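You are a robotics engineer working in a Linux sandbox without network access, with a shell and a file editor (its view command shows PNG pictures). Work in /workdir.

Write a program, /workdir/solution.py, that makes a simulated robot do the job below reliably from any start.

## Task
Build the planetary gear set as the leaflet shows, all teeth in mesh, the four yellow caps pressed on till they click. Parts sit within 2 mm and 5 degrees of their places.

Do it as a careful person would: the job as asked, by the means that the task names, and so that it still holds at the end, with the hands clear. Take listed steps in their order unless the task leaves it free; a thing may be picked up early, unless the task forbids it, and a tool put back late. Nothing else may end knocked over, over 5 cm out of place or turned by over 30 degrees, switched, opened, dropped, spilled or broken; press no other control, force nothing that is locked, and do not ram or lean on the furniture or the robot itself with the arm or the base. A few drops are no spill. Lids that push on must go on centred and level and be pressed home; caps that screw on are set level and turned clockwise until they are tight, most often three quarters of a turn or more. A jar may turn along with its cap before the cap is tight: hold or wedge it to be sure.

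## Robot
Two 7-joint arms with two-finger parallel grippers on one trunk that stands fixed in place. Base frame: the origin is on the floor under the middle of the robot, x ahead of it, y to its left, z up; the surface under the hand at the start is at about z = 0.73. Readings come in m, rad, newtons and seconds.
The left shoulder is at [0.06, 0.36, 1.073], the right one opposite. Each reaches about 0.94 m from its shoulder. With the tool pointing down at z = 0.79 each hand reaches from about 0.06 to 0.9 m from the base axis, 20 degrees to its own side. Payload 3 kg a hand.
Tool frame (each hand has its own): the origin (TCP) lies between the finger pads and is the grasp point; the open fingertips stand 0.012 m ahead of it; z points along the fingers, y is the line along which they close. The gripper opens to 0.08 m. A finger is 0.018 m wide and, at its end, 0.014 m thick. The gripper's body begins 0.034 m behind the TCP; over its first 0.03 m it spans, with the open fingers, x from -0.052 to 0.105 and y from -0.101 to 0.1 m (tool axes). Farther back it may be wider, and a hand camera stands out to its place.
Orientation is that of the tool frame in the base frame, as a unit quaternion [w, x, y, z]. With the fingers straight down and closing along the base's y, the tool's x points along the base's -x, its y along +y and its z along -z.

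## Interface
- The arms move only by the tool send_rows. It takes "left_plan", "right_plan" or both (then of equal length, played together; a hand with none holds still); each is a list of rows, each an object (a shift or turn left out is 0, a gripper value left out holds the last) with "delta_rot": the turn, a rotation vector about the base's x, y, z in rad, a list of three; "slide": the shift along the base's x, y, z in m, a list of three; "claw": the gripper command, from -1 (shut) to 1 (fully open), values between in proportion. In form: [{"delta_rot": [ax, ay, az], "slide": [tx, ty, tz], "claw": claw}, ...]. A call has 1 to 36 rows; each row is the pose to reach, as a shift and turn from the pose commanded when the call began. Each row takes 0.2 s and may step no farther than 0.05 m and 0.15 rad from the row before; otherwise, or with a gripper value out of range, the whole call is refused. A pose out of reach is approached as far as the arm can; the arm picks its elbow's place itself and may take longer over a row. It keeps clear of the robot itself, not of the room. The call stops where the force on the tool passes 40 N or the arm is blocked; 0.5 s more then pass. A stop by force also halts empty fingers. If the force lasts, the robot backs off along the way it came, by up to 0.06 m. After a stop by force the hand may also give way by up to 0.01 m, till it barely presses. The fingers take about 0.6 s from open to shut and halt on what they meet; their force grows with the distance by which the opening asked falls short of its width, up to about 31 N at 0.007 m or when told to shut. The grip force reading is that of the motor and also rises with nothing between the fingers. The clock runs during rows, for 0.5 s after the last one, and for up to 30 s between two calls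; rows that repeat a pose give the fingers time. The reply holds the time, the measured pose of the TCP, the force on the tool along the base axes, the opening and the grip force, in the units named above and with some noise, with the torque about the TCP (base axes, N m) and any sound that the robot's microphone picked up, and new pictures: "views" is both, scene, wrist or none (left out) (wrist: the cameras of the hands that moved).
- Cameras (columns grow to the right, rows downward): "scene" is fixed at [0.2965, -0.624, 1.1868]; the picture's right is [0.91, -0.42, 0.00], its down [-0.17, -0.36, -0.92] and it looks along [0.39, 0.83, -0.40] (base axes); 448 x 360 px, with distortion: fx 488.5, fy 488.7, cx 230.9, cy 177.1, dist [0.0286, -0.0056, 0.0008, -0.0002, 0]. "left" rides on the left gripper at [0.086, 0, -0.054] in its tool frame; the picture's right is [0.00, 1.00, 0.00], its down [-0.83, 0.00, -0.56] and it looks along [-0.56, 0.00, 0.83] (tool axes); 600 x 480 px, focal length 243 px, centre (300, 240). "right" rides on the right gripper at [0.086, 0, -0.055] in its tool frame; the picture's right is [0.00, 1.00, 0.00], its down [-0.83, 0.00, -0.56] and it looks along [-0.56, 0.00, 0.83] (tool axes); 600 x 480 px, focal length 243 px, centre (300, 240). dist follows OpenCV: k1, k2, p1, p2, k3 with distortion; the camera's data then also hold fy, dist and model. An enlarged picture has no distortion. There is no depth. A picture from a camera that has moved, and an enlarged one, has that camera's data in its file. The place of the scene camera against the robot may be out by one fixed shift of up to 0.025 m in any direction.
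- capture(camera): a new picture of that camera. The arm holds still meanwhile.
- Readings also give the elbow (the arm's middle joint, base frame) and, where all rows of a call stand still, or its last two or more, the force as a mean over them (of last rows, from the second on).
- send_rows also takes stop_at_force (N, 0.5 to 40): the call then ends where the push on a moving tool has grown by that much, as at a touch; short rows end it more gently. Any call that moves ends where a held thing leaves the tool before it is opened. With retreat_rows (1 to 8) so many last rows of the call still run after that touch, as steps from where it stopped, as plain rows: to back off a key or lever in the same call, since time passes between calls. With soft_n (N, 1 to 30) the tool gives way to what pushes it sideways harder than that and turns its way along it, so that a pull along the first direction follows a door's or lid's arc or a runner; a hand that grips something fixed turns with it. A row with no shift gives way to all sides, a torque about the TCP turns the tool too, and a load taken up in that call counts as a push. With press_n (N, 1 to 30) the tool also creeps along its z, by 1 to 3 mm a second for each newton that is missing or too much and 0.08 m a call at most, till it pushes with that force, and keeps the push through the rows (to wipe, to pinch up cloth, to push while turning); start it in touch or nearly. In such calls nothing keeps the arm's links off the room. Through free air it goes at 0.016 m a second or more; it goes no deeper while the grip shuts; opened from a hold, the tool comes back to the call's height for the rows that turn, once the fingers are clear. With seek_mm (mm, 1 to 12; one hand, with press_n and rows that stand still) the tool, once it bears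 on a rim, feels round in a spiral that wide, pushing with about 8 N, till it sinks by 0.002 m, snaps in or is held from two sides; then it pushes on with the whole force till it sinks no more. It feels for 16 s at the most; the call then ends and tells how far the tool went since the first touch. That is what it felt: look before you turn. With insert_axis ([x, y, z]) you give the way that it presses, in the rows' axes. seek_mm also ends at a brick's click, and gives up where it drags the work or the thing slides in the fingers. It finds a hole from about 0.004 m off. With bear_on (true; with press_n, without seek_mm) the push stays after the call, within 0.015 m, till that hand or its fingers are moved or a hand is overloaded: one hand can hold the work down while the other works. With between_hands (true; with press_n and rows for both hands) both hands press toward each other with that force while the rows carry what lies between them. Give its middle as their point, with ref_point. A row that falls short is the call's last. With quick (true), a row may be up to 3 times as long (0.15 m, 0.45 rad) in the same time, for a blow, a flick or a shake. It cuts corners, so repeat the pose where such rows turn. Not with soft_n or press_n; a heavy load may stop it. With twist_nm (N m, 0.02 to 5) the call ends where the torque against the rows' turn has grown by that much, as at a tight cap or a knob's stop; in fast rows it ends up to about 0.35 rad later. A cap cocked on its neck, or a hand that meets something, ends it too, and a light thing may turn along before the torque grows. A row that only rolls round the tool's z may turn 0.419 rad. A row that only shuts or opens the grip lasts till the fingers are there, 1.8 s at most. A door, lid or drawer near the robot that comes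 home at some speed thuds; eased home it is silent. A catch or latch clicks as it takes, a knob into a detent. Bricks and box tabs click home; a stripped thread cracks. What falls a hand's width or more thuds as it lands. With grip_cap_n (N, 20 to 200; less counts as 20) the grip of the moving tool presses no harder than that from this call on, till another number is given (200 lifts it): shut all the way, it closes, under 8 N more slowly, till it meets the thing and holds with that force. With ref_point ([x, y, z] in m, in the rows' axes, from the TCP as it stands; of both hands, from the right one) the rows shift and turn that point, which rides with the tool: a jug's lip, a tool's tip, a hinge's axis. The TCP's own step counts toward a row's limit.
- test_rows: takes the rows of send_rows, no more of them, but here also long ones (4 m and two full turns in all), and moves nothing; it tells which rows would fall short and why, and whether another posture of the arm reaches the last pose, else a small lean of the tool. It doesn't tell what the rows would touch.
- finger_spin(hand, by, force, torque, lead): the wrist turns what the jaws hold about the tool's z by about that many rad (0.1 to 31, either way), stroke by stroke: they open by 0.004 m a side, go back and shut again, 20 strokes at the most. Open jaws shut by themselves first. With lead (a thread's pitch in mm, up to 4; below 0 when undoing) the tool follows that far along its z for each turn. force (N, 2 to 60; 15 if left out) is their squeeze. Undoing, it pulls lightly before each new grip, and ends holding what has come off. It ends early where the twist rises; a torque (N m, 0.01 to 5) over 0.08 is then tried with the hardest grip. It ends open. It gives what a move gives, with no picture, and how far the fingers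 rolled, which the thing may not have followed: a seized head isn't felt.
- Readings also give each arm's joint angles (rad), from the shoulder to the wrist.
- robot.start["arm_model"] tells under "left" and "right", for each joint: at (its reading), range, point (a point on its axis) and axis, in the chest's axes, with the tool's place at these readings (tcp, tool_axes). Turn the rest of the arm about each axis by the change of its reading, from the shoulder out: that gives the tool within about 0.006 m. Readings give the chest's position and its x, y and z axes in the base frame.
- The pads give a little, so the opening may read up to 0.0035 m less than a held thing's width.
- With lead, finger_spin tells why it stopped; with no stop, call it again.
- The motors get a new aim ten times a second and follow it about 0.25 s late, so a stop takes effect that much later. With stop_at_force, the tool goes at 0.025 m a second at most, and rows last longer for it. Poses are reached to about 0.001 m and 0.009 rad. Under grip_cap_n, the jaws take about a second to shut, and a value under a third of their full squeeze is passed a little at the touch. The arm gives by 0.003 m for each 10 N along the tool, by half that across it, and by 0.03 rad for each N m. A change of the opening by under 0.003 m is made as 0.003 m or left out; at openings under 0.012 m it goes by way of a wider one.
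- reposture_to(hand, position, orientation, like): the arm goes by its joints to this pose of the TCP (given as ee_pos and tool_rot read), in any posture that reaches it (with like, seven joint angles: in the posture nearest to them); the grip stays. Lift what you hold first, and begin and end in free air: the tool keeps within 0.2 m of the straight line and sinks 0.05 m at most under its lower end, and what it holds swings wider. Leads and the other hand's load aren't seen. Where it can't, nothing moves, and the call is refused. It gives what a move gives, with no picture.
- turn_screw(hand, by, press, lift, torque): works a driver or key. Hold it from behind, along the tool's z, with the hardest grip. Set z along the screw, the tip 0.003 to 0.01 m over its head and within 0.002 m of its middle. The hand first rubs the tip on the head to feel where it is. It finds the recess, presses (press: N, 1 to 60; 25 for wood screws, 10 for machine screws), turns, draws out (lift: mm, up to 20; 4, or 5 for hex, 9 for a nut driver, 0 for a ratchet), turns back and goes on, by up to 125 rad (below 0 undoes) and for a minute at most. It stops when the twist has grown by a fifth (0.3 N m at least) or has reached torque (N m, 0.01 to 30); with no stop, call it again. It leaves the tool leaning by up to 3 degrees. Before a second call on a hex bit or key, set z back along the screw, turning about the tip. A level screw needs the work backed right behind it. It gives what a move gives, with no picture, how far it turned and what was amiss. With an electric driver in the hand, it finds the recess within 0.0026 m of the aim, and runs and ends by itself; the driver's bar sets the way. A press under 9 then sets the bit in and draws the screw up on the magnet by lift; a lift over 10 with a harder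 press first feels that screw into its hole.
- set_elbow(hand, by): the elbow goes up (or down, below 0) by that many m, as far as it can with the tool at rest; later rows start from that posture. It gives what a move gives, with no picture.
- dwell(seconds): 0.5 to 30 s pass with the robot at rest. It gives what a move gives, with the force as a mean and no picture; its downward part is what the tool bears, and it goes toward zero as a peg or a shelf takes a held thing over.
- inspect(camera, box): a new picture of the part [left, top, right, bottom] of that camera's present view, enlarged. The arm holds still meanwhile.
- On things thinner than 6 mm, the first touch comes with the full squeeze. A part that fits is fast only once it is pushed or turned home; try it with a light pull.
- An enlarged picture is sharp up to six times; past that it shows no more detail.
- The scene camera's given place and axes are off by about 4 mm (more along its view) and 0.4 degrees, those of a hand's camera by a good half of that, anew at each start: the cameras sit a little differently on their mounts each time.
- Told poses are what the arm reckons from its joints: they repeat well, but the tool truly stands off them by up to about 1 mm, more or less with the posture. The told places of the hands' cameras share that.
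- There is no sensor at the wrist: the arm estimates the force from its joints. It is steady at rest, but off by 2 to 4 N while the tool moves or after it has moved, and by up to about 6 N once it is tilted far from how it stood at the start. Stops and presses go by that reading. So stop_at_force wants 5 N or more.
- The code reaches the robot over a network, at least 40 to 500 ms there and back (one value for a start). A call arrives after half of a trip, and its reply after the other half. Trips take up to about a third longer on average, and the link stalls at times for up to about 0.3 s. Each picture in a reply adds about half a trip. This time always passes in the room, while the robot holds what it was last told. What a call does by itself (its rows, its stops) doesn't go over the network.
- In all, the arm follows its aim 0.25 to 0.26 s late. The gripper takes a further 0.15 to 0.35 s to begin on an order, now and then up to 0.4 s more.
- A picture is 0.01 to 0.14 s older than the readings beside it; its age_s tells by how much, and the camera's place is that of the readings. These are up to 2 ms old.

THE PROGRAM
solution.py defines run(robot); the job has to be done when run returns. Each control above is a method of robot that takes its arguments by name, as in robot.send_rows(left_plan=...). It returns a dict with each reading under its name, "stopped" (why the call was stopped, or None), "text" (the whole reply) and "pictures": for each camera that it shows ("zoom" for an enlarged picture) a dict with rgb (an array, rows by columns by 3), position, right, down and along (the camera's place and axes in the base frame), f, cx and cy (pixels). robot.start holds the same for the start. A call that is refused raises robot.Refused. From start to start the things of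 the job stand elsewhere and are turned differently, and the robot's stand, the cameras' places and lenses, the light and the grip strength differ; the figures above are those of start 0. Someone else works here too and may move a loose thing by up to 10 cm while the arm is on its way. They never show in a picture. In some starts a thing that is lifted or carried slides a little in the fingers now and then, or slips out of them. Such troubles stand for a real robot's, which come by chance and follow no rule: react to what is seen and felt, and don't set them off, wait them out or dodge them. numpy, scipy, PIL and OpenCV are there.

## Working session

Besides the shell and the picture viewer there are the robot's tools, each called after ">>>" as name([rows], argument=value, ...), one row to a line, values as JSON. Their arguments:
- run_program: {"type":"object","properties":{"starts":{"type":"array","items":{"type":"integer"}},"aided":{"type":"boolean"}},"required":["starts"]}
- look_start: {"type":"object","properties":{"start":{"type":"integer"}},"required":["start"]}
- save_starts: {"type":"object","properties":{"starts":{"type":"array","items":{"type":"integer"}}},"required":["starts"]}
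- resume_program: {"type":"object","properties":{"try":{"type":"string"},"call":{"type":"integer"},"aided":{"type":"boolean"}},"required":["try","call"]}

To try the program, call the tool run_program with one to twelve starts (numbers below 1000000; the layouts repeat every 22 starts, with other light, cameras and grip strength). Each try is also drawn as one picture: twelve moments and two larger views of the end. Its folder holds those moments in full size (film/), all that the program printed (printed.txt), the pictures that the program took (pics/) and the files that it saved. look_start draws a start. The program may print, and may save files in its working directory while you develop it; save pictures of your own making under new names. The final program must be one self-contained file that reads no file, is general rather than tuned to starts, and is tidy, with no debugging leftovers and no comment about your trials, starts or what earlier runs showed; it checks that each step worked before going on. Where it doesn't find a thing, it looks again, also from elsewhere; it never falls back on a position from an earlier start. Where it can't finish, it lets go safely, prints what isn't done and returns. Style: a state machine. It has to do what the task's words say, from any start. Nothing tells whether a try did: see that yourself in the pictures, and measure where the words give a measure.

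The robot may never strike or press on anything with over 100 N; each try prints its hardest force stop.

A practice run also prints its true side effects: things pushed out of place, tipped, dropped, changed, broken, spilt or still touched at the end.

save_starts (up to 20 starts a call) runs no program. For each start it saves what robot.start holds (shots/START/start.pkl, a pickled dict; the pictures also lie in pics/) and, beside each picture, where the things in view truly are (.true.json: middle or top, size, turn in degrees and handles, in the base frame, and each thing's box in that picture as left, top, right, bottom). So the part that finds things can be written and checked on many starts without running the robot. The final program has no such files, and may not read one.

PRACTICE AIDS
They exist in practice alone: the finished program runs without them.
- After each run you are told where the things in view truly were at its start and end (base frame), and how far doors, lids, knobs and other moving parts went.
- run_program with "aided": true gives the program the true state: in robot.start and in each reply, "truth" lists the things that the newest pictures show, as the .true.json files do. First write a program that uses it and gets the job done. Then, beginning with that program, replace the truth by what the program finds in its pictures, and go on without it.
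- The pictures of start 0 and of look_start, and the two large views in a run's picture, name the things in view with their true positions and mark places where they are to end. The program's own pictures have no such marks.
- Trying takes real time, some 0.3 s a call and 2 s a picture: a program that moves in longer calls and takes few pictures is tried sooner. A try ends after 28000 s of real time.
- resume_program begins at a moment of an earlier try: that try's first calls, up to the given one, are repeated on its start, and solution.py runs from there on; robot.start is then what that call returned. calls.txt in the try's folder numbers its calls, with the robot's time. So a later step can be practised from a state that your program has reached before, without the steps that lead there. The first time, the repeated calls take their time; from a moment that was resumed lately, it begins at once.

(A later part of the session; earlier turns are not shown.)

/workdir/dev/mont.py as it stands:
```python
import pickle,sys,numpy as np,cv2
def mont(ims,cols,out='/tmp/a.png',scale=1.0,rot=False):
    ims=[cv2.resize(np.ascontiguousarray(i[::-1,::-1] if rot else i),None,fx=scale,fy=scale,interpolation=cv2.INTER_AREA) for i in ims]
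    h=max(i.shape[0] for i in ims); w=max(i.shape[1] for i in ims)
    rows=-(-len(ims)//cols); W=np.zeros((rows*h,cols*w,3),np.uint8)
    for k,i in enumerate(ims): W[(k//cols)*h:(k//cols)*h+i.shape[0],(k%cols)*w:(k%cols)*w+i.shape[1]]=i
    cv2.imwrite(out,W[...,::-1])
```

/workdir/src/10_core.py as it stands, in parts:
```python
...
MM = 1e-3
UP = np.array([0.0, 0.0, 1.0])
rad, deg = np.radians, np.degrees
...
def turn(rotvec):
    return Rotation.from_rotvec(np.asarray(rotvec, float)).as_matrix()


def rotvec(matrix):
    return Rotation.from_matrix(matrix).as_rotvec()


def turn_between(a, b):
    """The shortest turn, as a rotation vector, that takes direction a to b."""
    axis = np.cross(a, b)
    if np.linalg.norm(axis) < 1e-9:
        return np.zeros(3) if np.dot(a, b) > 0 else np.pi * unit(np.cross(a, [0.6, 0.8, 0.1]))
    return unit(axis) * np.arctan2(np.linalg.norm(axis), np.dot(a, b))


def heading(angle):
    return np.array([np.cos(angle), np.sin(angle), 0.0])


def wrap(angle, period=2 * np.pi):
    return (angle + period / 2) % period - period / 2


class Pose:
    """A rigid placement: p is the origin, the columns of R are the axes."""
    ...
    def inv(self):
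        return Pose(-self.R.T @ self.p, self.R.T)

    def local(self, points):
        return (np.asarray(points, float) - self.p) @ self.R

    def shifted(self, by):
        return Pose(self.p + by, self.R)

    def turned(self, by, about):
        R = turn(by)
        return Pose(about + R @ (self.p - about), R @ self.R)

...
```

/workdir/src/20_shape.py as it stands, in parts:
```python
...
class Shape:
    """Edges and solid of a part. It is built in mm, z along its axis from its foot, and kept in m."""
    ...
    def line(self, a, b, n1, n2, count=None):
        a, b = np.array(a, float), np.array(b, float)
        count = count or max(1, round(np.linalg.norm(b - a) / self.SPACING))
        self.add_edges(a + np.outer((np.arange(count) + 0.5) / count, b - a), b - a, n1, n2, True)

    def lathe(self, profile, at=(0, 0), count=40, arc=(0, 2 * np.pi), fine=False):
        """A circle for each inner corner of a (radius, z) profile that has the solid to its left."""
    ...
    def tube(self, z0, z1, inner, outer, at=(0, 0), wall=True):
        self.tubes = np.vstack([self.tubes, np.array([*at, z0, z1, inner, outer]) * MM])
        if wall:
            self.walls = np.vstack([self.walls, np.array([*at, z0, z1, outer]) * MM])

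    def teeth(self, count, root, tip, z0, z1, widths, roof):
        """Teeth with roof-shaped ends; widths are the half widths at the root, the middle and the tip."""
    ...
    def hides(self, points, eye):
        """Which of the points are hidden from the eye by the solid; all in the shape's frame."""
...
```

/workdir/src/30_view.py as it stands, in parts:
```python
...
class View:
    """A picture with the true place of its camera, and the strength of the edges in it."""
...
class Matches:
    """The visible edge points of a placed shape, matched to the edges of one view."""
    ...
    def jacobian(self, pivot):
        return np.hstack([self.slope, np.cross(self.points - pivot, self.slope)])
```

View /tmp/a.png

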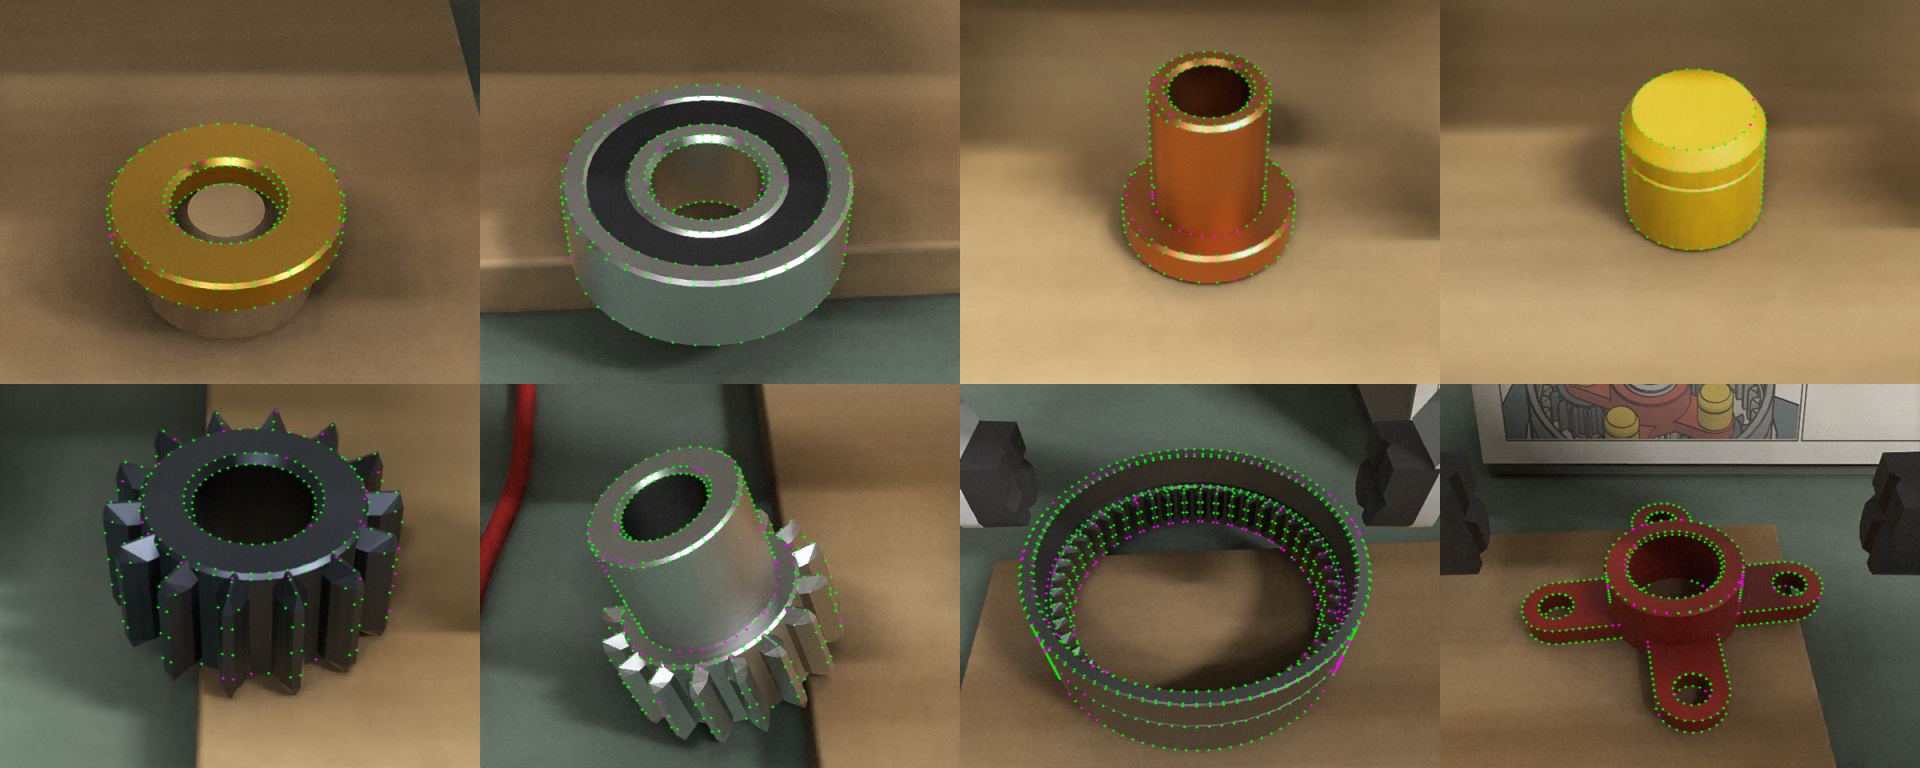

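```bash
cd /workdir; cat > src/25_parts.py <<'E'
def bored_profile(outside, bore, bevel):
    """A closed profile: the outside from foot to top, then down a bevelled bore."""
    height = outside[-1][1]
    inside = [(bore + bevel, height), (bore, height - bevel), (bore, bevel), (bore + bevel, 0)]
    return inside[-1:] + outside + inside + outside[:1]


def disc_profile(radius, z0, z1, bevel=0.42):
    return [(radius - bevel, z0), (radius, z0 + bevel), (radius, z1 - bevel), (radius - bevel, z1)]


def hub_profile(radius, z0, z1, bevel=0.42):
    return [(radius, z0), (radius, z1 - bevel), (radius - bevel, z1)]


def thrust_shape():
    s = Shape()
    s.lathe(bored_profile(disc_profile(13, 0, 4), 6.15, 0.65))
    s.tube(0, 4, 6.15, 13)
    return s


def bearing_shape():
    s = Shape()
    s.lathe(bored_profile(disc_profile(15.95, 0, 10), 6.15, 0.65))
    s.lathe([(15, 10), (13.45, 10), (13.05, 9.6), (8.95, 9.6), (8.55, 10), (7, 10)])
    s.lathe([(7, 0), (8.55, 0), (8.95, 0.4), (13.05, 0.4), (13.45, 0), (15, 0)])
    s.tube(0, 10, 6.15, 15.95)
    return s


def sun_shape():
    s = Shape()
    s.lathe(bored_profile(disc_profile(13.75, 0, 14) + hub_profile(11, 14, 31), 6.15, 0.65))
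    s.tube(0, 14, 6.15, 13.75, wall=False)
    s.tube(13.4, 31, 6.15, 11)
    s.teeth(16, 13.75, 17.6, 0, 14, (1.6, 1.3, 0.55), 1.9)
    return s


def bush_shape():
    s = Shape()
    s.lathe(bored_profile(disc_profile(9.35, 0, 4) + hub_profile(6, 4, 18), 4.1, 0.5), count=30)
    s.tube(0, 4, 4.1, 9.35)
    s.tube(3.4, 18, 4.1, 6)
    return s


def planet_shape():
    s = Shape()
    s.lathe(bored_profile(disc_profile(11.75, 0, 14), 6.3, 0.8))
    s.tube(0, 14, 6.3, 11.75, wall=False)
    s.teeth(14, 11.75, 15.6, 0, 14, (1.5, 1.35, 0.55), 1.8)
    return s


def ring_shape():
    s = Shape()
    s.lathe([(46.6, 0), (52.25, 0), (52.25, 17.5), (52.25, 29.55), (51.8, 30), (48.6, 30), (48.15, 29.55),
             (48.15, 17.5), (46.6, 17.5), (46.6, 0)], count=90)
    s.tube(0, 17.5, 46.6, 52.25)
    s.tube(16.9, 30, 48.15, 52.25)
    s.teeth(44, 46.6, 42.6, 0, 17.5, (1.8, 1.2, 0.7), 1.7)
    return s


def plate_shape():
    s = Shape()
    s.lathe([(16.5, 0), (16.5, 15), (11.9, 15), (11.3, 14.4), (11.3, 0), (16.5, 0)])
    s.tube(0, 15, 11.3, 16.5)
    for angle in np.arange(4) * np.pi / 2:
        e, side = heading(angle), heading(angle + np.pi / 2)
        s.lathe([(8.5, 4.8), (4.35, 4.8), (4.35, 0), (8.5, 0)], 30 * e[:2], 16, fine=True)
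        s.lathe([(0, 0), (8.5, 0), (8.5, 4.8), (0, 4.8)], 30 * e[:2], 14,
                (angle - np.pi / 2, angle + np.pi / 2), fine=True)
        s.tube(0, 4.8, 4.35, 8.5, 30 * e[:2], wall=False)
        s.tube(0, 4.8, 0, 8.5, 19 * e[:2], wall=False)
        for n in (side, -side):
            s.line(14 * e + 8.5 * n + 4.8 * UP, 30 * e + 8.5 * n + 4.8 * UP, UP, n)
            s.line(14 * e + 8.5 * n, 30 * e + 8.5 * n, -UP, n)
    return s


def cap_shape():
    s = Shape()
    s.lathe([(4.1, 8), (4.1, 0.6), (4.7, 0), (7.5, 0), (7.5, 8.1), (7.5, 10.8), (6.3, 12.65), (0, 12.65)], count=30)
    s.tube(0, 10.8, 4.1, 7.5)
    s.tube(8, 12.65, 0, 6.3, wall=False)
    return s


def carrier_shape():
    s = Shape()
    s.lathe([(54.85, 24), (54.85, 31.5), (54.35, 32), (0, 32)], count=100)
    s.tube(24, 32, 0, 54.85)
    pins = [((0, 0), 6, 80, 1.5, 2.25)] + [(30 * heading(k * np.pi / 2)[:2], 3.95, 63, 1, 1.5) for k in range(4)]
    for k, (at, r, top, inset, drop) in enumerate(pins):
        s.lathe([(9, 32), (r, 32), (r, top - drop), (r - inset, top), (0, top)], at, 20, fine=k > 0)
        s.tube(31.4, top - drop, 0, r, at)
        s.tube(top - drop - 1, top, 0, r - inset, at, wall=False)
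    corners = np.array([(74.7, 64.7, 15.4), (-74.7, 64.7, 15.4), (-74.7, -64.7, 15.4), (74.7, -64.7, 15.4)])
    for a, b in zip(corners, np.roll(corners, -1, axis=0)):
        s.line(a, b, UP, np.cross(b - a, UP), 30)
    return s


E
cat > dev/exp1.py <<'E'
import pickle, time
np.set_printoptions(precision=2,suppress=True,linewidth=200)
LOG=open('log.txt','w'); VIEWS=[]
def log(*a): print(*a,file=LOG,flush=True)
SH=dict(thrust=thrust_shape(),bearing=bearing_shape(),sun=sun_shape(),bush=bush_shape(),planet=planet_shape(),ring=ring_shape(),plate=plate_shape(),cap=cap_shape(),carrier=carrier_shape())
DOWN=np.diag([-1.,1,-1])
def toolR(yaw=0,pitch=0): return turn([0,0,yaw])@turn([0,-pitch,0])@DOWN
def campose(p):
    u,_,vt=np.linalg.svd(np.array([p['right'],p['down'],p['along']]).T); return Pose(p['position'],u@vt)
class Rig:
    def __init__(s,robot): s.robot=robot; s.st=robot.start
class Arm:
    def __init__(s,rig,side):
        s.rig=rig; s.side=side; s.aim=s.pose; s.corr=Pose(); s.clawv=1
        p=rig.robot.capture(camera=side)['pictures'][side]; s.mount=s.pose.inv()@campose(p); s.f=p['f']
    @property
    def pose(s):
        q=s.rig.st[s.side+'_tool_rot']; return Pose(s.rig.st[s.side+'_ee_pos'],Rotation.from_quat([q[1],q[2],q[3],q[0]]).as_matrix())
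    def go(s,*poses,gap=None,step=0.04,hold=0,tag='',**k):
        rows=[]; last=s.aim
        for T in poses:
            d=T.p-last.p; w=rotvec(T.R@last.R.T)
            n=int(max(1,np.ceil(np.linalg.norm(d)/step),np.ceil(np.linalg.norm(w)/0.12)))
            for i in range(1,n+1): rows.append({'slide':list(last.p+d*i/n-s.aim.p),'delta_rot':list(rotvec(turn(w*i/n)@last.R@s.aim.R.T))})
            last=T
        rows+=[dict(rows[-1]) for _ in range(hold)]
        if gap is not None:
            for r in rows: r['claw']=float(np.clip(gap/0.04-1,-1,1))
        t0=time.time()
        st=s.rig.st=s.rig.robot.send_rows(**{s.side+'_plan':rows},**k); h=s.side
        extra=[l for l in st['text'].split('\n') if not any(l.startswith(x) for x in ('time_s','left_','right_','chest','left joints','right joints'))]
        log(tag,h[0],'t',st['time_s'],'rt %.1f'%(time.time()-t0),'e',(s.pose.p-last.p)*1e3,deg(rotvec(s.pose.R@last.R.T)).round(1),'F',st[h+'_ft_force'],'gap',st[h+'_finger_gap'],st[h+'_finger_force'],st['stopped'] or '',extra or '')
        s.aim=s.pose if st['stopped'] or any('out of reach' in e for e in extra) or 'press_n' in k else last
        return st
    def look(s,X,radius,tag=''):
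        c=(s.pose@s.mount@s.corr).local(X); u,v=300+s.f*c[0]/c[2],240+s.f*c[1]/c[2]
        hh=int(np.clip(s.f*radius*np.linalg.norm(c)/c[2]**2,40,240))//4*4; hw=hh*5//4
        u=int(np.clip(u,hw,600-hw)); v=int(np.clip(v,hh,480-hh)); t0=time.time()
        p=s.rig.robot.inspect(camera=s.side,box=[u-hw,v-hh,u+hw,v+hh])['pictures']['zoom']
        V=View(p['rgb'],p['f'],(p['cx']-.5,p['cy']-.5),campose(p),s.corr); V.tool=V.told@s.mount.inv()
        VIEWS.append(dict(tag=tag,pic=p,hand=s.side,corr=(s.corr.p,s.corr.R),tool=(V.tool.p,V.tool.R),X=X,gap=s.rig.st[s.side+'_finger_gap'],rt=time.time()-t0))
        return V
def fit(views,shape,pose,reaches=(20,15,10,7,5,3,2,1.5,1.5),flat=False,hidden=None):
    for reach in reaches:
        ms=[Matches(v,shape,pose,reach,hidden) for v in views]
        J=np.vstack([m.jacobian(pose.p) for m in ms]); r=np.concatenate([m.offset for m in ms]); w=np.concatenate([m.weight for m in ms])
        damp=np.array([1/.01]*3+[1/.1 if not flat else 1e6]*2+[1/.1])**2*reach**2
        x=np.linalg.solve(J.T@(J*w[:,None])+np.diag(damp),J.T@(w*r))
        pose=pose.turned(x[3:6],pose.p).shifted(x[:3])
    return pose,float(w.mean())
def calibrate(arm,pose):
    sh=SH['carrier']; vs=[]; sg=1 if arm.side=='left' else -1
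    for yaw,pitch in ((0,0),(-sg*1.1,0.0),(-sg*.4,-0.35),(sg*.6,0.2)):
        T=Pose(pose.p+[0,0,.13]-0.02*heading(yaw),toolR(yaw,pitch)); arm.go(T,hold=1,tag='cal'); vs.append(arm.look(pose.p+[0,0,.04],0.07,'cal'))
    corr=Pose()
    for reach in (20,20,15,15,10,10,7,5,3,2,1.5,1.2,1.2):
        Js=[];rs=[];ws=[]
        for v in vs:
            v.camera=v.told@corr; m=Matches(v,sh,pose,reach); Jc=-m.jacobian(v.camera.p)
            Js.append(np.hstack([m.jacobian(pose.p)[:,[0,1,5]],Jc[:,:3]@v.camera.R,Jc[:,3:]@v.camera.R])); rs.append(m.offset); ws.append(m.weight)
        J=np.vstack(Js); r=np.concatenate(rs); w=np.concatenate(ws)
        damp=np.array([100,100,10,200,200,200,250,250,250])**2*reach**2
        x=np.linalg.solve(J.T@(J*w[:,None])+np.diag(damp),J.T@(w*r))
        pose=pose.turned([0,0,x[2]],pose.p).shifted([x[0],x[1],0]); corr=corr@Pose(x[3:6],turn(x[6:9]))
    arm.corr=corr; log('calib',arm.side,[round(float(a.mean()),2) for a in ws],pose.p*1e3,deg(pose.yaw),corr.p*1e3,deg(rotvec(corr.R)),(arm.mount@corr).p*1e3)
    return pose
NAMES={'thrust':'thrust ring','sun':'sun gear','bush':'flanged bush','planet':'planet gear','ring':'ring gear','plate':'carrier plate','cap':'retaining cap','bearing':'pilot bearing','carrier':'planet carrier'}
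H=dict(thrust=4,sun=31,bush=18,planet=14,ring=30,plate=15,cap=12.65,bearing=10)
GR=dict(thrust=(26,-1.5),sun=(22,19),bush=(12,8),planet=(31,4),ring=(4,20),plate=(33,6.5),cap=(15,4.5),bearing=(32,2.5))
SEAT=dict(thrust=32,sun=36,bush=32,planet=36,ring=32,plate=50,cap=55,bearing=67)
RAD=dict(thrust=18,sun=26,bush=16,planet=22,ring=62,plate=45,cap=14,bearing=22)
def fingers(arm):
    def hidden(points,view):
        g=arm.rig.st[arm.side+'_finger_gap']/2+0.0003
        P=view.tool.local(points); E=view.tool.local(view.camera.p)
        t=np.linspace(0.02,0.3,15)[:,None,None]; Q=P+(E-P)*t
        return ((abs(Q[...,0])<.009)&(abs(Q[...,1])>g)&(abs(Q[...,1])<g+.016)&(Q[...,2]<.012)).any(0)
    return hidden
def place(arm,kind,t,car,pin,yaw):
    sh=SH[kind]; h=H[kind]*MM; w,zt=GR[kind]
    pose=Pose(np.array(t['centre'])-[0,0,h/2],turn([0,0,rad(t['yaw'])])); mid=pose([0,0,h/2])
    gy=0
    if kind=='plate': gy=wrap(pose.yaw+np.pi/4,np.pi/2)
    off=np.zeros(3)
    if kind=='ring': gy=-np.pi/2; off=np.array([-.0502,0,0])
    arm.go(Pose([*arm.aim.p[:2],0.88],arm.aim.R),Pose(mid+off+[0,0,.11],toolR(gy)),gap=0.08,tag='over')
    arm.go(Pose(mid+off+[0,0,h/2+.035],toolR(gy)),hold=1,tag='hover'); v=arm.look(mid,RAD[kind]*MM,kind+' hover')
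    pose,sc=fit([v],sh,pose,flat=True); log(kind,'found',pose.p*1e3,t['centre'],sc)
    G=Pose(pose.p+off+[0,0,zt*MM+.012],toolR(gy))
    arm.go(G.shifted([0,0,.02]),gap=w*MM+.012,hold=3,tag='pre'); arm.go(G,stop_at_force=10,tag='down')
    arm.go(arm.aim,gap=0,hold=2,tag='shut'); inhand=arm.pose.inv()@pose
    arm.go(G.shifted([0,0,.09]),hold=1,tag='lift')
    v=arm.look((arm.pose@inhand)([0,0,h/2]),RAD[kind]*MM,kind+' held')
    p,sc=fit([v],sh,v.tool@inhand,hidden=fingers(arm)); new=v.tool.inv()@p
    log(kind,'held: shift',(new.p-inhand.p)*1e3,'tilt',deg(rotvec(new.R@inhand.R.T)),sc); inhand=new
    seat=car([*(0.03*heading(pin*np.pi/2)[:2] if pin is not None else (0,0)),SEAT[kind]*MM])
    T=Pose([0,0,0],toolR(yaw)); T=T.turned(turn_between((T@inhand).axis,UP),T.p)
    if kind=='plate': T=T.turned([0,0,wrap(car.yaw-(T@inhand).yaw,np.pi/2)],T.p)
    T=T.shifted(seat-(T@inhand).p)
    top=(80 if pin is None else 63)*MM+.73-seat[2]
    arm.go(Pose([*arm.aim.p[:2],T.p[2]+.07],arm.aim.R),T.shifted([0,0,.07]),tag='carry'); arm.go(T.shifted([0,0,top+.004]),hold=2,tag='above')
    v=arm.look(seat+[0,0,top],max(RAD[kind]*MM,.04),kind+' above')
    p,sc=fit([v],sh,v.tool@inhand,(5,3,2,1.5,1.5),hidden=fingers(arm))
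    c,sc2=fit([v],SH['carrier'],car,(5,3,2,1.5,1.5),flat=True,hidden=lambda P,v:fingers(arm)(P,v)|sh.hides(p.local(P),p.local(v.camera.p)))
    log('  part-seat',(p.p-seat)*1e3,deg(p.tilt),sc,'carrier moved',(c.p-car.p)*1e3,sc2)
    d=seat+(c.p-car.p)-p.p; T=arm.aim.shifted(d)
    arm.go(T.shifted([0,0,top+.003]),hold=1,tag='trim')
    end=T.shifted([0,0,.005 if kind=='thrust' else -.001])
    st=arm.go(end,step=.005,stop_at_force=10,tag='insert')
    log('  foot above seat',((arm.pose@inhand).p-seat)*1e3)
    if kind=='cap':
        arm.go(arm.aim,hold=10,press_n=28,tag='press'); log('  foot above seat',((arm.pose@inhand).p-seat)*1e3)
    elif st['stopped'] and (arm.pose@inhand).p[2]-seat[2]>.002:
        a=arm.aim; ctr=(arm.pose@inhand).p; am=.2 if kind!='ring' else .07
        arm.go(a.turned([0,0,am],ctr),a.turned([0,0,-am],ctr),a,step=.002,hold=5,press_n=8,tag='wiggle'); log('  foot above seat',((arm.pose@inhand).p-seat)*1e3)
    arm.look(seat+[0,0,h/2],max(RAD[kind]*MM,.03),kind+' seated')
    arm.go(arm.aim,gap=w*MM+.008,hold=2,tag='open'); arm.go(arm.aim.shifted([0,0,.06]),tag='up')
    arm.look(car([0,0,.05]),.06,kind+' done')
def run(robot):
    rig=Rig(robot); L,R=Arm(rig,'left'),Arm(rig,'right')
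    things=robot.start['truth']
    if isinstance(things,dict): things=things['things']
    log(str(things)[:300])
    def get(k): return [t for t in things if t['name']==NAMES[k] and t['tilt']==0]
    t=get('carrier')[0]; car0=Pose([*t['centre'][:2],.73],turn([0,0,rad(t['yaw'])]))
    PL,PR=Pose([.45,.45,.95],toolR()),Pose([.45,-.45,.95],toolR())
    try:
        L.go(PL); carR=calibrate(R,car0); R.go(PR); carL=calibrate(L,car0)
        diag=wrap(carL.yaw+np.pi/4+.6,np.pi/2)-.6
        place(L,'thrust',get('thrust')[0],carL,None,diag); place(L,'sun',get('sun')[0],carL,None,diag); L.go(PL)
        for kind in ('bush','planet'):
            for k,t in enumerate(get(kind)): place(R,kind,t,carR,k,wrap(carR.yaw+k*np.pi/2-.6,np.pi)+.6)
        R.go(PR)
        place(L,'ring',get('ring')[0],carL,None,diag); place(L,'plate',get('plate')[0],carL,None,diag); L.go(PL)
        for k,t in enumerate(get('cap')): place(R,'cap',t,carR,k,wrap(carR.yaw+k*np.pi/2-.6,np.pi)+.6)
    finally:
        pickle.dump(VIEWS,open('views.pkl','wb'))
E
cat src/10_core.py src/20_shape.py src/25_parts.py src/30_view.py dev/exp1.py > solution.py
```

```text
(no output)
```

>>> run_program(starts=[16], aided=true)

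```text
start 16: the program ran to its end; ended at 335 s after 251 calls; force stops 0; side effects: pl plate is still touched; picture: runs/004_start16/film.png
truly, at the start (base frame, m): planet carrier middle [0.609, 0.011, 0.77], turned 88.0 degrees; thrust ring middle [0.59, 0.195, 0.749], turned -92.0 degrees; sun gear middle [0.55, 0.418, 0.754], turned -112.0 degrees; ring gear middle [0.716, 0.391, 0.754], turned 21.0 degrees; carrier plate middle [0.729, 0.187, 0.746], turned 50.0 degrees; pilot bearing middle [0.536, 0.334, 0.741], turned 120.0 degrees; flanged bush middle [0.544, -0.118, 0.748], turned -169.0 degrees; planet gear middle [0.622, -0.223, 0.746], turned -56.0 degrees; flanged bush middle [0.679, -0.276, 0.748], turned -23.0 degrees; planet gear middle [0.682, -0.198, 0.746], turned -157.0 degrees; flanged bush middle [0.53, -0.229, 0.739], turned -81.0 degrees; planet gear middle [0.784, -0.195, 0.745], turned -98.0 degrees; flanged bush middle [0.707, -0.351, 0.748], turned -17.0 degrees; planet gear middle [0.768, -0.353, 0.746], turned 67.0 degrees; retaining cap middle [0.548, -0.159, 0.745], turned -71.0 degrees; retaining cap middle [0.546, -0.368, 0.736], turned -144.0 degrees
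truly, at the end (base frame, m): planet carrier middle [0.609, 0.011, 0.77], turned 88.0 degrees; thrust ring middle [0.609, 0.011, 0.764], turned -136.0 degrees; sun gear middle [0.609, 0.011, 0.781], turned -150.0 degrees; ring gear middle [0.609, 0.011, 0.777], turned 69.0 degrees; carrier plate middle [0.449, 0.45, 0.94], turned 45.0 degrees; pilot bearing middle [0.536, 0.334, 0.741], turned 120.0 degrees; flanged bush middle [0.61, 0.041, 0.771], turned -98.0 degrees; planet gear middle [0.61, 0.041, 0.773], turned 15.0 degrees; flanged bush middle [0.579, 0.012, 0.771], turned -45.0 degrees; planet gear middle [0.579, 0.012, 0.773], turned -180.0 degrees; flanged bush middle [0.608, -0.019, 0.771], turned 25.0 degrees; planet gear middle [0.784, -0.195, 0.744], turned -98.0 degrees; flanged bush middle [0.639, 0.01, 0.771], turned -17.0 degrees; planet gear middle [0.608, -0.019, 0.773], turned 169.0 degrees; retaining cap middle [0.61, 0.041, 0.792], turned 17.0 degrees; retaining cap middle [0.579, 0.012, 0.792], turned -145.0 degrees
```

```bash
cd /workdir; d=$(ls -d runs/*start16 | tail -1); grep -v -E "^(over|pre|up|hover|carry|down|cal) " $d/log.txt | cut -c1-260 | head -120
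```

```text
[{'name': 'planet carrier', 'centre': [0.609, 0.011, 0.77], 'size': [0.15, 0.13, 0.08], 'yaw': 88.0, 'tilt': 0, 'foot_top_z': [0.73, 0.81]}, {'name': 'thrust ring', 'centre': [0.59, 0.195, 0.749], 'size': [0.026, 0.026, 0.004], 'yaw': -92.0, 'tilt': 0, 'foot_t
 l t 2.9 rt 2.6 e [ 0.2  0.2 -0.5] [-0.2 -0.1  0. ] F [0.7, 1.3, 0.3] gap 0.0801 0.0  
calib right [0.67, 0.65, 0.51, 0.66] [610.1   11.42 730.  ] 88.13861302753635 [0.02 0.93 2.06] [-0.26 -0.09  0.04] [ 83.17   0.48 -55.12]
 r t 18.7 rt 3.3 e [ 0.6 -0.1 -0.2] [ 0.1  0.1 -0.1] F [-0.6, 0.0, -0.7] gap 0.0801 0.1  
calib left [0.7, 0.74, 0.7, 0.69] [608.7   10.95 730.  ] 88.13397531587692 [ 1.51 -1.1   2.15] [-0.01 -0.17 -0.09] [ 85.8    1.18 -52.1 ]
thrust found [589.74 195.16 747.05] [0.59, 0.195, 0.749] 0.7811561769239974
shut l t 38.8 rt 1.4 e [-0.44 -0.46 -0.45] [-0.1  0.   0.1] F [1.9, 1.6, 2.0] gap 0.0252 21.7  
lift l t 40.2 rt 1.6 e [-0.14 -0.16  0.65] [-0.1  0.   0.1] F [-0.2, 1.6, -1.7] gap 0.0248 22.7  
thrust held: shift [ 0.32 -1.2   0.05] tilt [0.36 0.02 0.  ] 0.7513659953967979
above l t 44.0 rt 2.4 e [-0.21 -0.2   0.3 ] [ 0.1 -0.1 -0.2] F [-0.2, 1.5, 1.2] gap 0.0248 22.7  
  part-seat [ 0.57 -0.49 52.12] 0.20261340079384624 0.7128663995610878 carrier moved [ 0.22 -0.04 -0.  ] 0.7248120559678501
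trim l t 45.3 rt 1.6 e [ 0.24 -0.35  0.42] [ 0.1 -0.1 -0.2] F [0.1, 1.5, 1.6] gap 0.0248 22.1  
insert l t 47.9 rt 3.7 e [-0.16 -0.35  0.12] [ 0.1 -0.1 -0.2] F [0.3, 2.2, 1.2] gap 0.0248 22.1  
  foot above seat [-0.5   0.12  5.  ]
open l t 49.6 rt 1.8 e [-0.26 -0.45 -0.08] [ 0.1 -0.1 -0.2] F [0.4, 1.7, 1.3] gap 0.0339 0.1  
sun found [549.98 417.5  739.13] [0.55, 0.418, 0.754] 0.7137845641555365
shut l t 59.8 rt 2.4 e [-0.18 -0.3  -0.43] [0. 0. 0.] F [1.0, 1.2, 2.5] gap 0.0217 21.7  
lift l t 61.2 rt 2.6 e [-0.58  0.1   0.37] [0. 0. 0.] F [-0.8, 1.9, -1.4] gap 0.0217 21.7  
sun held: shift [ 0.19 -0.96  0.03] tilt [-0.05 -0.02  0.12] 0.7075524663778285
above l t 65.7 rt 1.4 e [-0.21  0.4  -0.01] [-0.   0.1  0.1] F [-0.4, 1.5, 0.1] gap 0.0217 21.9  
  part-seat [-0.27  0.1  47.91] 0.15289660956324438 0.6952629068512434 carrier moved [ 0.    0.16 -0.19] 0.741935640102629
trim l t 66.9 rt 1.5 e [ 0.01 -0.55 -0.41] [ 0.   0.2 -0.1] F [-0.3, 1.0, -0.1] gap 0.0217 22.0  
insert l t 69.5 rt 4.4 e [-0.59  0.35  1.29] [-0.1  0.1 -0.1] F [-4.5, 4.0, 3.5] gap 0.0217 21.9  
  foot above seat [-0.39  0.32  0.2 ]
open l t 72.1 rt 3.1 e [-0.59  0.35  1.39] [-0.1  0.1 -0.1] F [-0.3, 1.1, 1.5] gap 0.0297 0.1  
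 l t 76.3 rt 2.5 e [0.4 0.4 0. ] [-0.3  0.1 -0.3] F [0.5, -0.9, 0.3] gap 0.0297 0.1  
bush found [ 542.72 -117.58  741.6 ] [0.544, -0.118, 0.748] 0.6355072180052169
shut r t 87.2 rt 2.7 e [-0.22 -0.62 -0.2 ] [ 0.1  0.1 -0.1] F [-1.9, 0.2, 0.1] gap 0.0115 21.7  
lift r t 88.6 rt 1.6 e [-0.32 -0.72 -0.3 ] [ 0.1  0.1 -0.1] F [-0.1, 0.0, 0.8] gap 0.0115 21.7  
bush held: shift [ 0.56 -0.73  0.83] tilt [ 0.1  -0.24  0.02] 0.6095108181210681
above r t 93.4 rt 1.9 e [-0.31 -0.44  0.27] [ 0.  -0.1 -0.1] F [-1.9, -0.7, -0.3] gap 0.0115 21.9  
  part-seat [ 1.04 -0.12 34.79] 0.3606827198554253 0.6810492245824287 carrier moved [ 0.47  0.28 -0.37] 0.6791614670297552
trim r t 94.6 rt 1.2 e [-0.44 -0.14  0.02] [ 0.  -0.1 -0.1] F [-1.4, -1.1, 0.0] gap 0.0115 21.5  
insert r t 96.0 rt 2.3 e [-0.24 -0.04 25.72] [ 0.   0.1 -0.1] F [-0.4, -0.1, -3.5] gap 0.0115 21.7 stopped in row 4 (right hand): the force on the tool changed by as much as was asked; the commanded pose now lies on the row's line, as far along as the tool got
  foot above seat [-0.85  0.37 24.57]
wiggle r t 99.1 rt 5.9 e [ 0.   0.3 -1.6] [ 0.2 -0.2  0. ] F [-3.6, -1.0, 6.3] gap 0.0115 21.4  
  foot above seat [-0.76  0.76 22.97]
open r t 101.3 rt 2.8 e [-0.1  0.   0.2] [ 0.1  0.1 -0. ] F [-0.3, -0.5, -0.4] gap 0.0196 0.0  
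bush found [ 677.65 -275.61  741.71] [0.679, -0.276, 0.748] 0.6754063923267479
shut r t 111.6 rt 1.6 e [ 0.45 -0.59 -4.31] [0.2 0.  0.2] F [-0.7, -1.2, 0.3] gap 0.0119 22.4  
lift r t 113.0 rt 2.6 e [-0.45 -0.39 -4.81] [0.2 0.1 0.2] F [0.2, -0.4, -0.2] gap 0.0119 22.2  
bush held: shift [ 0.23 -0.63  0.89] tilt [-0.14 -0.54  0.01] 0.6740193628399684
above r t 116.8 rt 1.9 e [-0.05 -0.64 -3.88] [ 0.4  0.4 -0.1] F [-0.6, 0.1, 0.1] gap 0.0115 21.8  
  part-seat [-0.78 -0.08 30.48] 6.979493753217642 0.6398430517483827 carrier moved [-0.6  -0.    0.13] 0.6086639910878533
trim r t 118.0 rt 1.8 e [ 0.18 -0.92 -4.53] [ 0.4  0.4 -0.1] F [-0.6, -0.4, -0.4] gap 0.0115 22.7  
insert r t 119.4 rt 3.4 e [-0.42 -0.62 22.77] [ 0.4  0.3 -0.1] F [-0.2, 0.0, -0.2] gap 0.0115 22.4 stopped in row 4 (right hand): the force on the tool changed by as much as was asked; the commanded pose now lies on the row's line, as far along as the tool got
  foot above seat [-0.32 -0.44 26.43]
wiggle r t 122.6 rt 6.4 e [ 0.1  0.2 -0.4] [-0.2 -0.3 -0.1] F [-5.0, -3.2, 7.8] gap 0.0115 21.9  
  foot above seat [-0.12 -0.3  26.02]
open r t 125.2 rt 3.7 e [-0.1 -0.1  0.1] [0. 0. 0.] F [-1.8, -1.3, -0.1] gap 0.0196 0.1  
bush found [ 528.51 -228.63  732.88] [0.53, -0.229, 0.739] 0.6521132336408929
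shut r t 134.3 rt 2.0 e [ 0.09  0.23 -3.98] [0.  0.3 0.3] F [-1.5, -1.1, 0.9] gap 0.0119 21.9  
lift r t 135.7 rt 1.7 e [-0.11 -0.27 -3.58] [0.  0.3 0.2] F [-1.2, -0.2, 0.2] gap 0.0119 22.1  
bush held: shift [0.82 0.15 1.22] tilt [-0.01  2.9  -0.  ] 0.48088383566811554
above r t 140.6 rt 3.2 e [ 0.16  0.01 -3.26] [-0.4  0.   0.4] F [-1.1, -0.1, 0.1] gap 0.0119 21.6  
  part-seat [ 1.37 -0.87 31.95] 2.109883142260433 0.697271013577075 carrier moved [ 0.4  -0.08 -0.27] 0.6118291857396158
trim r t 141.9 rt 2.2 e [ 0.03 -0.17 -3.74] [-0.4  0.   0.4] F [-0.7, 0.4, 0.2] gap 0.0119 22.0  
insert r t 143.2 rt 3.2 e [ 0.33  1.03 28.46] [-0.4  0.   0.4] F [-1.7, -1.2, -0.9] gap 0.0119 21.9 stopped in row 3 (right hand): the force on the tool changed by as much as was asked; the commanded pose now lies on the row's line, as far along as the tool go
  foot above seat [-0.65  1.68 30.24]
wiggle r t 146.3 rt 10.0 e [-0.2 -1.6 -6.6] [ 0.2  0.  -0.2] F [-3.7, -5.8, 6.1] gap 0.0119 21.8  
  foot above seat [-0.85  0.13 23.64]
open r t 148.5 rt 3.9 e [ 0.  -0.1  0. ] [ 0.   0.  -0.1] F [-0.5, -0.9, -0.7] gap 0.0199 0.1  
bush found [ 705.82 -350.55  741.59] [0.707, -0.351, 0.748] 0.6599056581965842
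shut r t 158.8 rt 3.4 e [ 0.48  0.65 -2.89] [0.1 0.  0.1] F [0.1, -0.4, -0.8] gap 0.0115 21.6  
lift r t 160.2 rt 2.5 e [-0.12  0.55 -3.49] [0.1 0.  0.1] F [-1.3, -1.1, -0.6] gap 0.0115 21.9  
bush held: shift [0.48 0.69 0.71] tilt [-0.6  -0.12 -0.01] 0.5881506542646254
above r t 164.4 rt 1.9 e [-0.38  0.24 -3.22] [ 0.   0.1 -0.1] F [-1.3, -0.6, -0.2] gap 0.0119 22.1  
  part-seat [ 1.62  0.63 30.78] 2.0940525065764164 0.4883174774779473 carrier moved [-0.35 -0.02 -0.15] 0.538250835368115
trim r t 165.7 rt 2.0 e [-0.11  1.09 -3.49] [ 0.   0.1 -0.1] F [-0.9, -0.6, -1.3] gap 0.0119 22.0  
insert r t 167.3 rt 4.7 e [-0.61  0.49 16.61] [ 0.   0.1 -0.1] F [-0.8, -1.5, 0.3] gap 0.0119 21.9 stopped in row 5 (right hand): the force on the tool changed by as much as was asked; the commanded pose now lies on the row's line, as far along as the tool got
  foot above seat [-2.62 -0.15 19.68]
wiggle r t 170.5 rt 9.8 e [  0.    0.1 -18.8] [-0.1 -0.2  0. ] F [-5.7, -1.7, 3.2] gap 0.0115 21.2  
  foot above seat [-2.55 -0.08  0.88]
open r t 172.5 rt 3.2 e [ 0.  -0.1  0.2] [0. 0. 0.] F [-1.2, -1.0, 0.7] gap 0.0196 0.2  
planet found [ 622.45 -222.64  739.44] [0.622, -0.223, 0.746] 0.6093071280006543
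shut r t 181.6 rt 3.0 e [ 0.45  0.14 -1.14] [ 0.   0.1 -0.1] F [-0.5, -0.4, 0.7] gap 0.0301 21.7  
lift r t 183.0 rt 2.7 e [ 0.45  0.44 -0.94] [ 0.   0.1 -0.1] F [-0.1, -0.9, 0.2] gap 0.0301 21.9  
planet held: shift [0.26 0.03 0.17] tilt [ 0.22 -0.42 -0.16] 0.6444330917110114
above r t 187.8 rt 2.6 e [ 0.66  0.07 -1.72] [-0.2 -0.1  0.1] F [-1.2, -0.6, -0.5] gap 0.0301 22.2  
  part-seat [ 1.71  0.35 29.04] 0.26167773579104703 0.6372105838001735 carrier moved [ 0.2   0.26 -0.27] 0.5490017260212331
trim r t 189.0 rt 1.7 e [ 0.67 -0.05 -1.6 ] [-0.2 -0.1  0.1] F [-1.6, -0.1, -0.1] gap 0.0301 21.6  
insert r t 191.1 rt 4.6 e [ 0.67  0.25 -0.4 ] [-0.1 -0.2  0.1] F [0.4, -1.0, 2.9] gap 0.0301 22.3  
  foot above seat [-0.78  0.14  0.28]
open r t 192.6 rt 2.5 e [ 0.67 -0.05 -1.7 ] [-0.1 -0.2  0.1] F [-0.5, -0.8, 0.2] gap 0.0388 0.0  
planet found [ 682.18 -197.53  739.45] [0.682, -0.198, 0.746] 0.6415113655929165
shut r t 202.9 rt 2.7 e [ 0.32 -0.27 -1.25] [-0.1  0.2  0.1] F [-1.1, -1.5, -0.2] gap 0.0301 21.9  
lift r t 204.3 rt 2.5 e [ 0.12  0.13 -2.25] [-0.1  0.2  0.1] F [-1.1, -0.7, -0.1] gap 0.0301 21.9  
planet held: shift [ 0.07 -0.4   0.29] tilt [ 0.27 -0.42 -0.1 ] 0.6562438872416111
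above r t 207.7 rt 1.9 e [ 0.58 -0.04 -1.53] [0.3 0.3 0.3] F [-0.6, 0.1, -1.2] gap 0.0301 21.5  
  part-seat [ 0.59  0.6  29.78] 0.49094120656729556 0.6956618283545661 carrier moved [-0.46  0.07  0.06] 0.5165901018577782
trim r t 208.9 rt 1.9 e [ 1.23 -0.22 -1.71] [0.3 0.3 0.3] F [-1.1, 0.4, -0.6] gap 0.0301 22.5  
insert r t 210.9 rt 4.6 e [ 0.63  0.18 -0.11] [0.3 0.3 0.3] F [-1.7, -1.5, 2.3] gap 0.0301 22.0  
  foot above seat [-0.49 -0.27  0.17]
open r t 212.4 rt 3.2 e [ 0.83  0.18 -1.41] [0.3 0.3 0.3] F [-1.1, -0.8, 0.0] gap 0.0388 0.1  
planet found [ 768.39 -352.6   739.73] [0.768, -0.353, 0.746] 0.6247980445682318
shut r t 222.4 rt 2.6 e [ 0.21 -0.2  -1.33] [0.1 0.3 0.2] F [-1.6, -0.1, 0.2] gap 0.0304 21.9  
lift r t 223.8 rt 2.3 e [ 0.41  0.7  -1.23] [0.1 0.3 0.2] F [-1.2, -1.9, 0.0] gap 0.0304 22.0  
planet held: shift [ 0.46 -0.26  0.59] tilt [-0.28 -0.41 -0.12] 0.6794648347360539
above r t 228.6 rt 2.1 e [ 0.68  0.58 -1.75] [-0.   0.2  0.2] F [-0.6, 0.4, -1.6] gap 0.0304 22.4  
  part-seat [ 1.68  0.37 29.31] 0.4979210292970669 0.617063372097036 carrier moved [ 0.23 -0.09 -0.26] 0.4814641426067074
trim r t 229.8 rt 1.7 e [ 0.13  0.23 -1.08] [-0.   0.2  0.2] F [-1.3, -0.5, 0.0] gap 0.0304 21.8  
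insert r t 231.8 rt 5.0 e [ 0.63  0.13 -0.38] [-0.   0.2  0.2] F [-2.6, -0.9, 3.0] gap 0.0304 21.9  
  foot above seat [-0.86 -0.33  0.05]
open r t 233.6 rt 4.4 e [ 0.63  0.03 -1.68] [-0.   0.2  0.2] F [-1.8, 0.2, 1.0] gap 0.0385 0.0  
 r t 237.9 rt 3.6 e [ 0.2 -0.3 -1.3] [ 0.   0.3 -0.2] F [-1.0, -0.2, 0.3] gap 0.0385 0.0  
ring found [715.58 390.53 738.77] [0.716, 0.391, 0.754] 0.5504141384152451
shut l t 247.6 rt 4.5 e [-0.48  0.17  0.03] [ 0.2  0.2 -0.2] F [-0.7, 2.5, 1.0] gap 0.0046 22.4  
lift l t 249.1 rt 2.7 e [-0.88 -0.73 -0.57] [ 0.1  0.2 -0.3] F [0.8, 1.3, -5.1] gap 0.0046 22.1  
ring held: shift [-0.63 -2.48  1.91] tilt [ 2.08 -0.05 -4.85] 0.5491326990078746
above l t 253.5 rt 2.3 e [-0.66 -0.81  0.31] [-0.  -0.1 -0.3] F [0.8, 2.4, -5.1] gap 0.0046 22.1  
  part-seat [-0.13 -1.13 52.3 ] 0.3530777621411031 0.48620693584880703 carrier moved [ 0.11 -0.02  0.18] 0.5091428675303977
trim l t 254.8 rt 1.9 e [-0.6  -0.92 -0.07] [-0.  -0.1 -0.3] F [0.5, 1.8, -3.4] gap 0.0046 22.2  
insert l t 257.7 rt 9.0 e [ 0.8  -1.72 10.63] [-0.  -0.3 -0.6] F [4.7, -1.6, -2.7] gap 0.0046 21.2 stopped in row 11 (left hand): the force on the tool changed by as much as was asked; the commanded pose now lies on the row's line, as far along as the tool got
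  foot above seat [ 1.55 -0.99  9.7 ]
wiggle l t 260.8 rt 16.0 e [-0.6  0.9 -1. ] [ 0.2  0.2 -0.3] F [1.3, 1.1, 4.5] gap 0.0046 21.6  
  foot above seat [ 1.   -0.14  8.7 ]
open l t 263.2 rt 9.5 e [ 0.1 -0.2  0.2] [ 0.2 -0.1 -0.5] F [0.6, 1.6, 0.5] gap 0.0115 0.0  
plate found [728.68 187.12 738.78] [0.729, 0.187, 0.746] 0.7551274051824532
shut l t 272.9 rt 3.3 e [-0.48  0.38 -2.68] [-0.3  0.1  0.4] F [0.0, 1.2, 1.3] gap 0.0409 21.9  
lift l t 274.3 rt 3.3 e [-0.78  0.28 -2.88] [-0.3  0.1  0.4] F [0.1, 1.7, -2.2] gap 0.0409 21.9  
```

```bash
cd /workdir; d=runs/004_start16; grep -v -E "^(over|pre|up|hover|carry|down|cal|trim|above|lift) " $d/log.txt | cut -c1-330 | tail -22; grep -E "^down" $d/log.txt | cut -c1-150 | sed -n '3,5p'; cd dev; python3 -c "
from mont import *
V=pickle.load(open('../$d/views.pkl','rb'))
print(np.mean([v['rt'] for v in V]),len(V))
ix=lambda t:[v['pic']['rgb'] for v in V if v['tag']==t]
ims=ix('bush held')[:2]+ix('bush above')[:2]+ix('planet above')[:1]+ix('ring held')+ix('ring above')+ix('ring seated')+ix('plate held')+ix('plate seated')+ix('cap above')[:1]+ix('cap done')[-1:]
mont(ims,4,rot=True,scale=.7)"
```

```text
insert l t 281.4 rt 7.1 e [-0.24  0.5  -1.57] [-0.2  0.2  0.7] F [0.7, 0.7, 3.6] gap 0.0409 21.9  
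  foot above seat [-0.18  0.1   0.65]
open l t 283.3 rt 7.5 e [-0.44  0.6  -3.07] [-0.1  0.2  0.7] F [1.5, 1.6, 2.8] gap 0.0409 21.3  
 l t 287.5 rt 4.7 e [-0.7  0.8 -3. ] [-0.3  0.2  0.3] F [1.5, 2.5, -1.6] gap 0.0409 21.2  
cap found [ 548.68 -158.52  739.22] [0.548, -0.159, 0.745] 0.8133289256346674
shut r t 295.9 rt 2.4 e [ 0.62  0.42 -1.42] [-0.2  0.6  0. ] F [-0.9, 0.0, -0.4] gap 0.014 22.4  
cap held: shift [0.12 0.24 0.05] tilt [ 0.19 -0.13  0.  ] 0.702524710093698
  part-seat [ 1.81  0.73 10.15] 0.5703020738252895 0.6585799261154003 carrier moved [ 0.41 -0.05 -0.31] 0.3889930363864465
insert r t 304.6 rt 6.0 e [0.83 1.09 1.64] [-0.1  0.   0.1] F [-0.9, -0.6, 4.8] gap 0.014 21.5  
  foot above seat [-0.58  0.29  2.17]
press r t 307.4 rt 17.9 e [0.73 0.99 0.24] [0.1 0.1 0.2] F [-11.3, -7.1, 26.9] gap 0.014 21.8  ['heard: snap']
  foot above seat [-0.7   0.25  0.77]
open r t 309.8 rt 10.4 e [ 0.1 -0.4  0.7] [-0.1  0.2 -0. ] F [0.2, -1.8, 1.2] gap 0.0227 0.1  
cap found [ 546.48 -367.53  730.58] [0.546, -0.368, 0.736] 0.8697576956012424
shut r t 320.5 rt 4.5 e [0. 0. 0.] [0. 0. 0.] F [-1.0, -0.2, -0.4] gap 0.0136 22.1  
cap held: shift [-0.14 -1.21  0.26] tilt [ 0.6  -0.18 -0.  ] 0.7870309972517385
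  part-seat [ 0.49  0.44 12.  ] 0.13863819994213697 0.6886814694175538 carrier moved [-0.39  0.03  0.23] 0.3708790919122088
insert r t 328.6 rt 4.2 e [0.31 0.48 2.79] [-0.   0.1 -0.1] F [-2.2, -1.3, 6.2] gap 0.0136 22.5  
  foot above seat [-0.59  0.06  2.02]
press r t 331.4 rt 11.5 e [0.21 0.18 1.69] [-0.  -0.2 -0.1] F [-11.5, -8.0, 27.9] gap 0.0136 21.7  ['heard: snap']
  foot above seat [-0.6  -0.24  0.92]
open r t 334.0 rt 8.1 e [-0.2  0.   0.1] [0.  0.1 0. ] F [-1.7, 0.0, 0.3] gap 0.0227 0.0  
down r t 85.4 rt 1.0 e [-0.12 -0.52 -0.1 ] [ 0.1  0.1 -0.1] F [-1.8, 0.3, 0.1] gap 0.0241 0.0  
down r t 110.0 rt 1.3 e [ 0.55 -0.59 -4.21] [0.2 0.  0.2] F [-0.7, -1.2, 0.3] gap 0.0238 0.0  
down r t 132.7 rt 1.1 e [ 0.19  0.33 -3.98] [0.  0.3 0.3] F [-1.4, -1.1, 1.0] gap 0.0234 0.1  
1.0633197483951098 73
```

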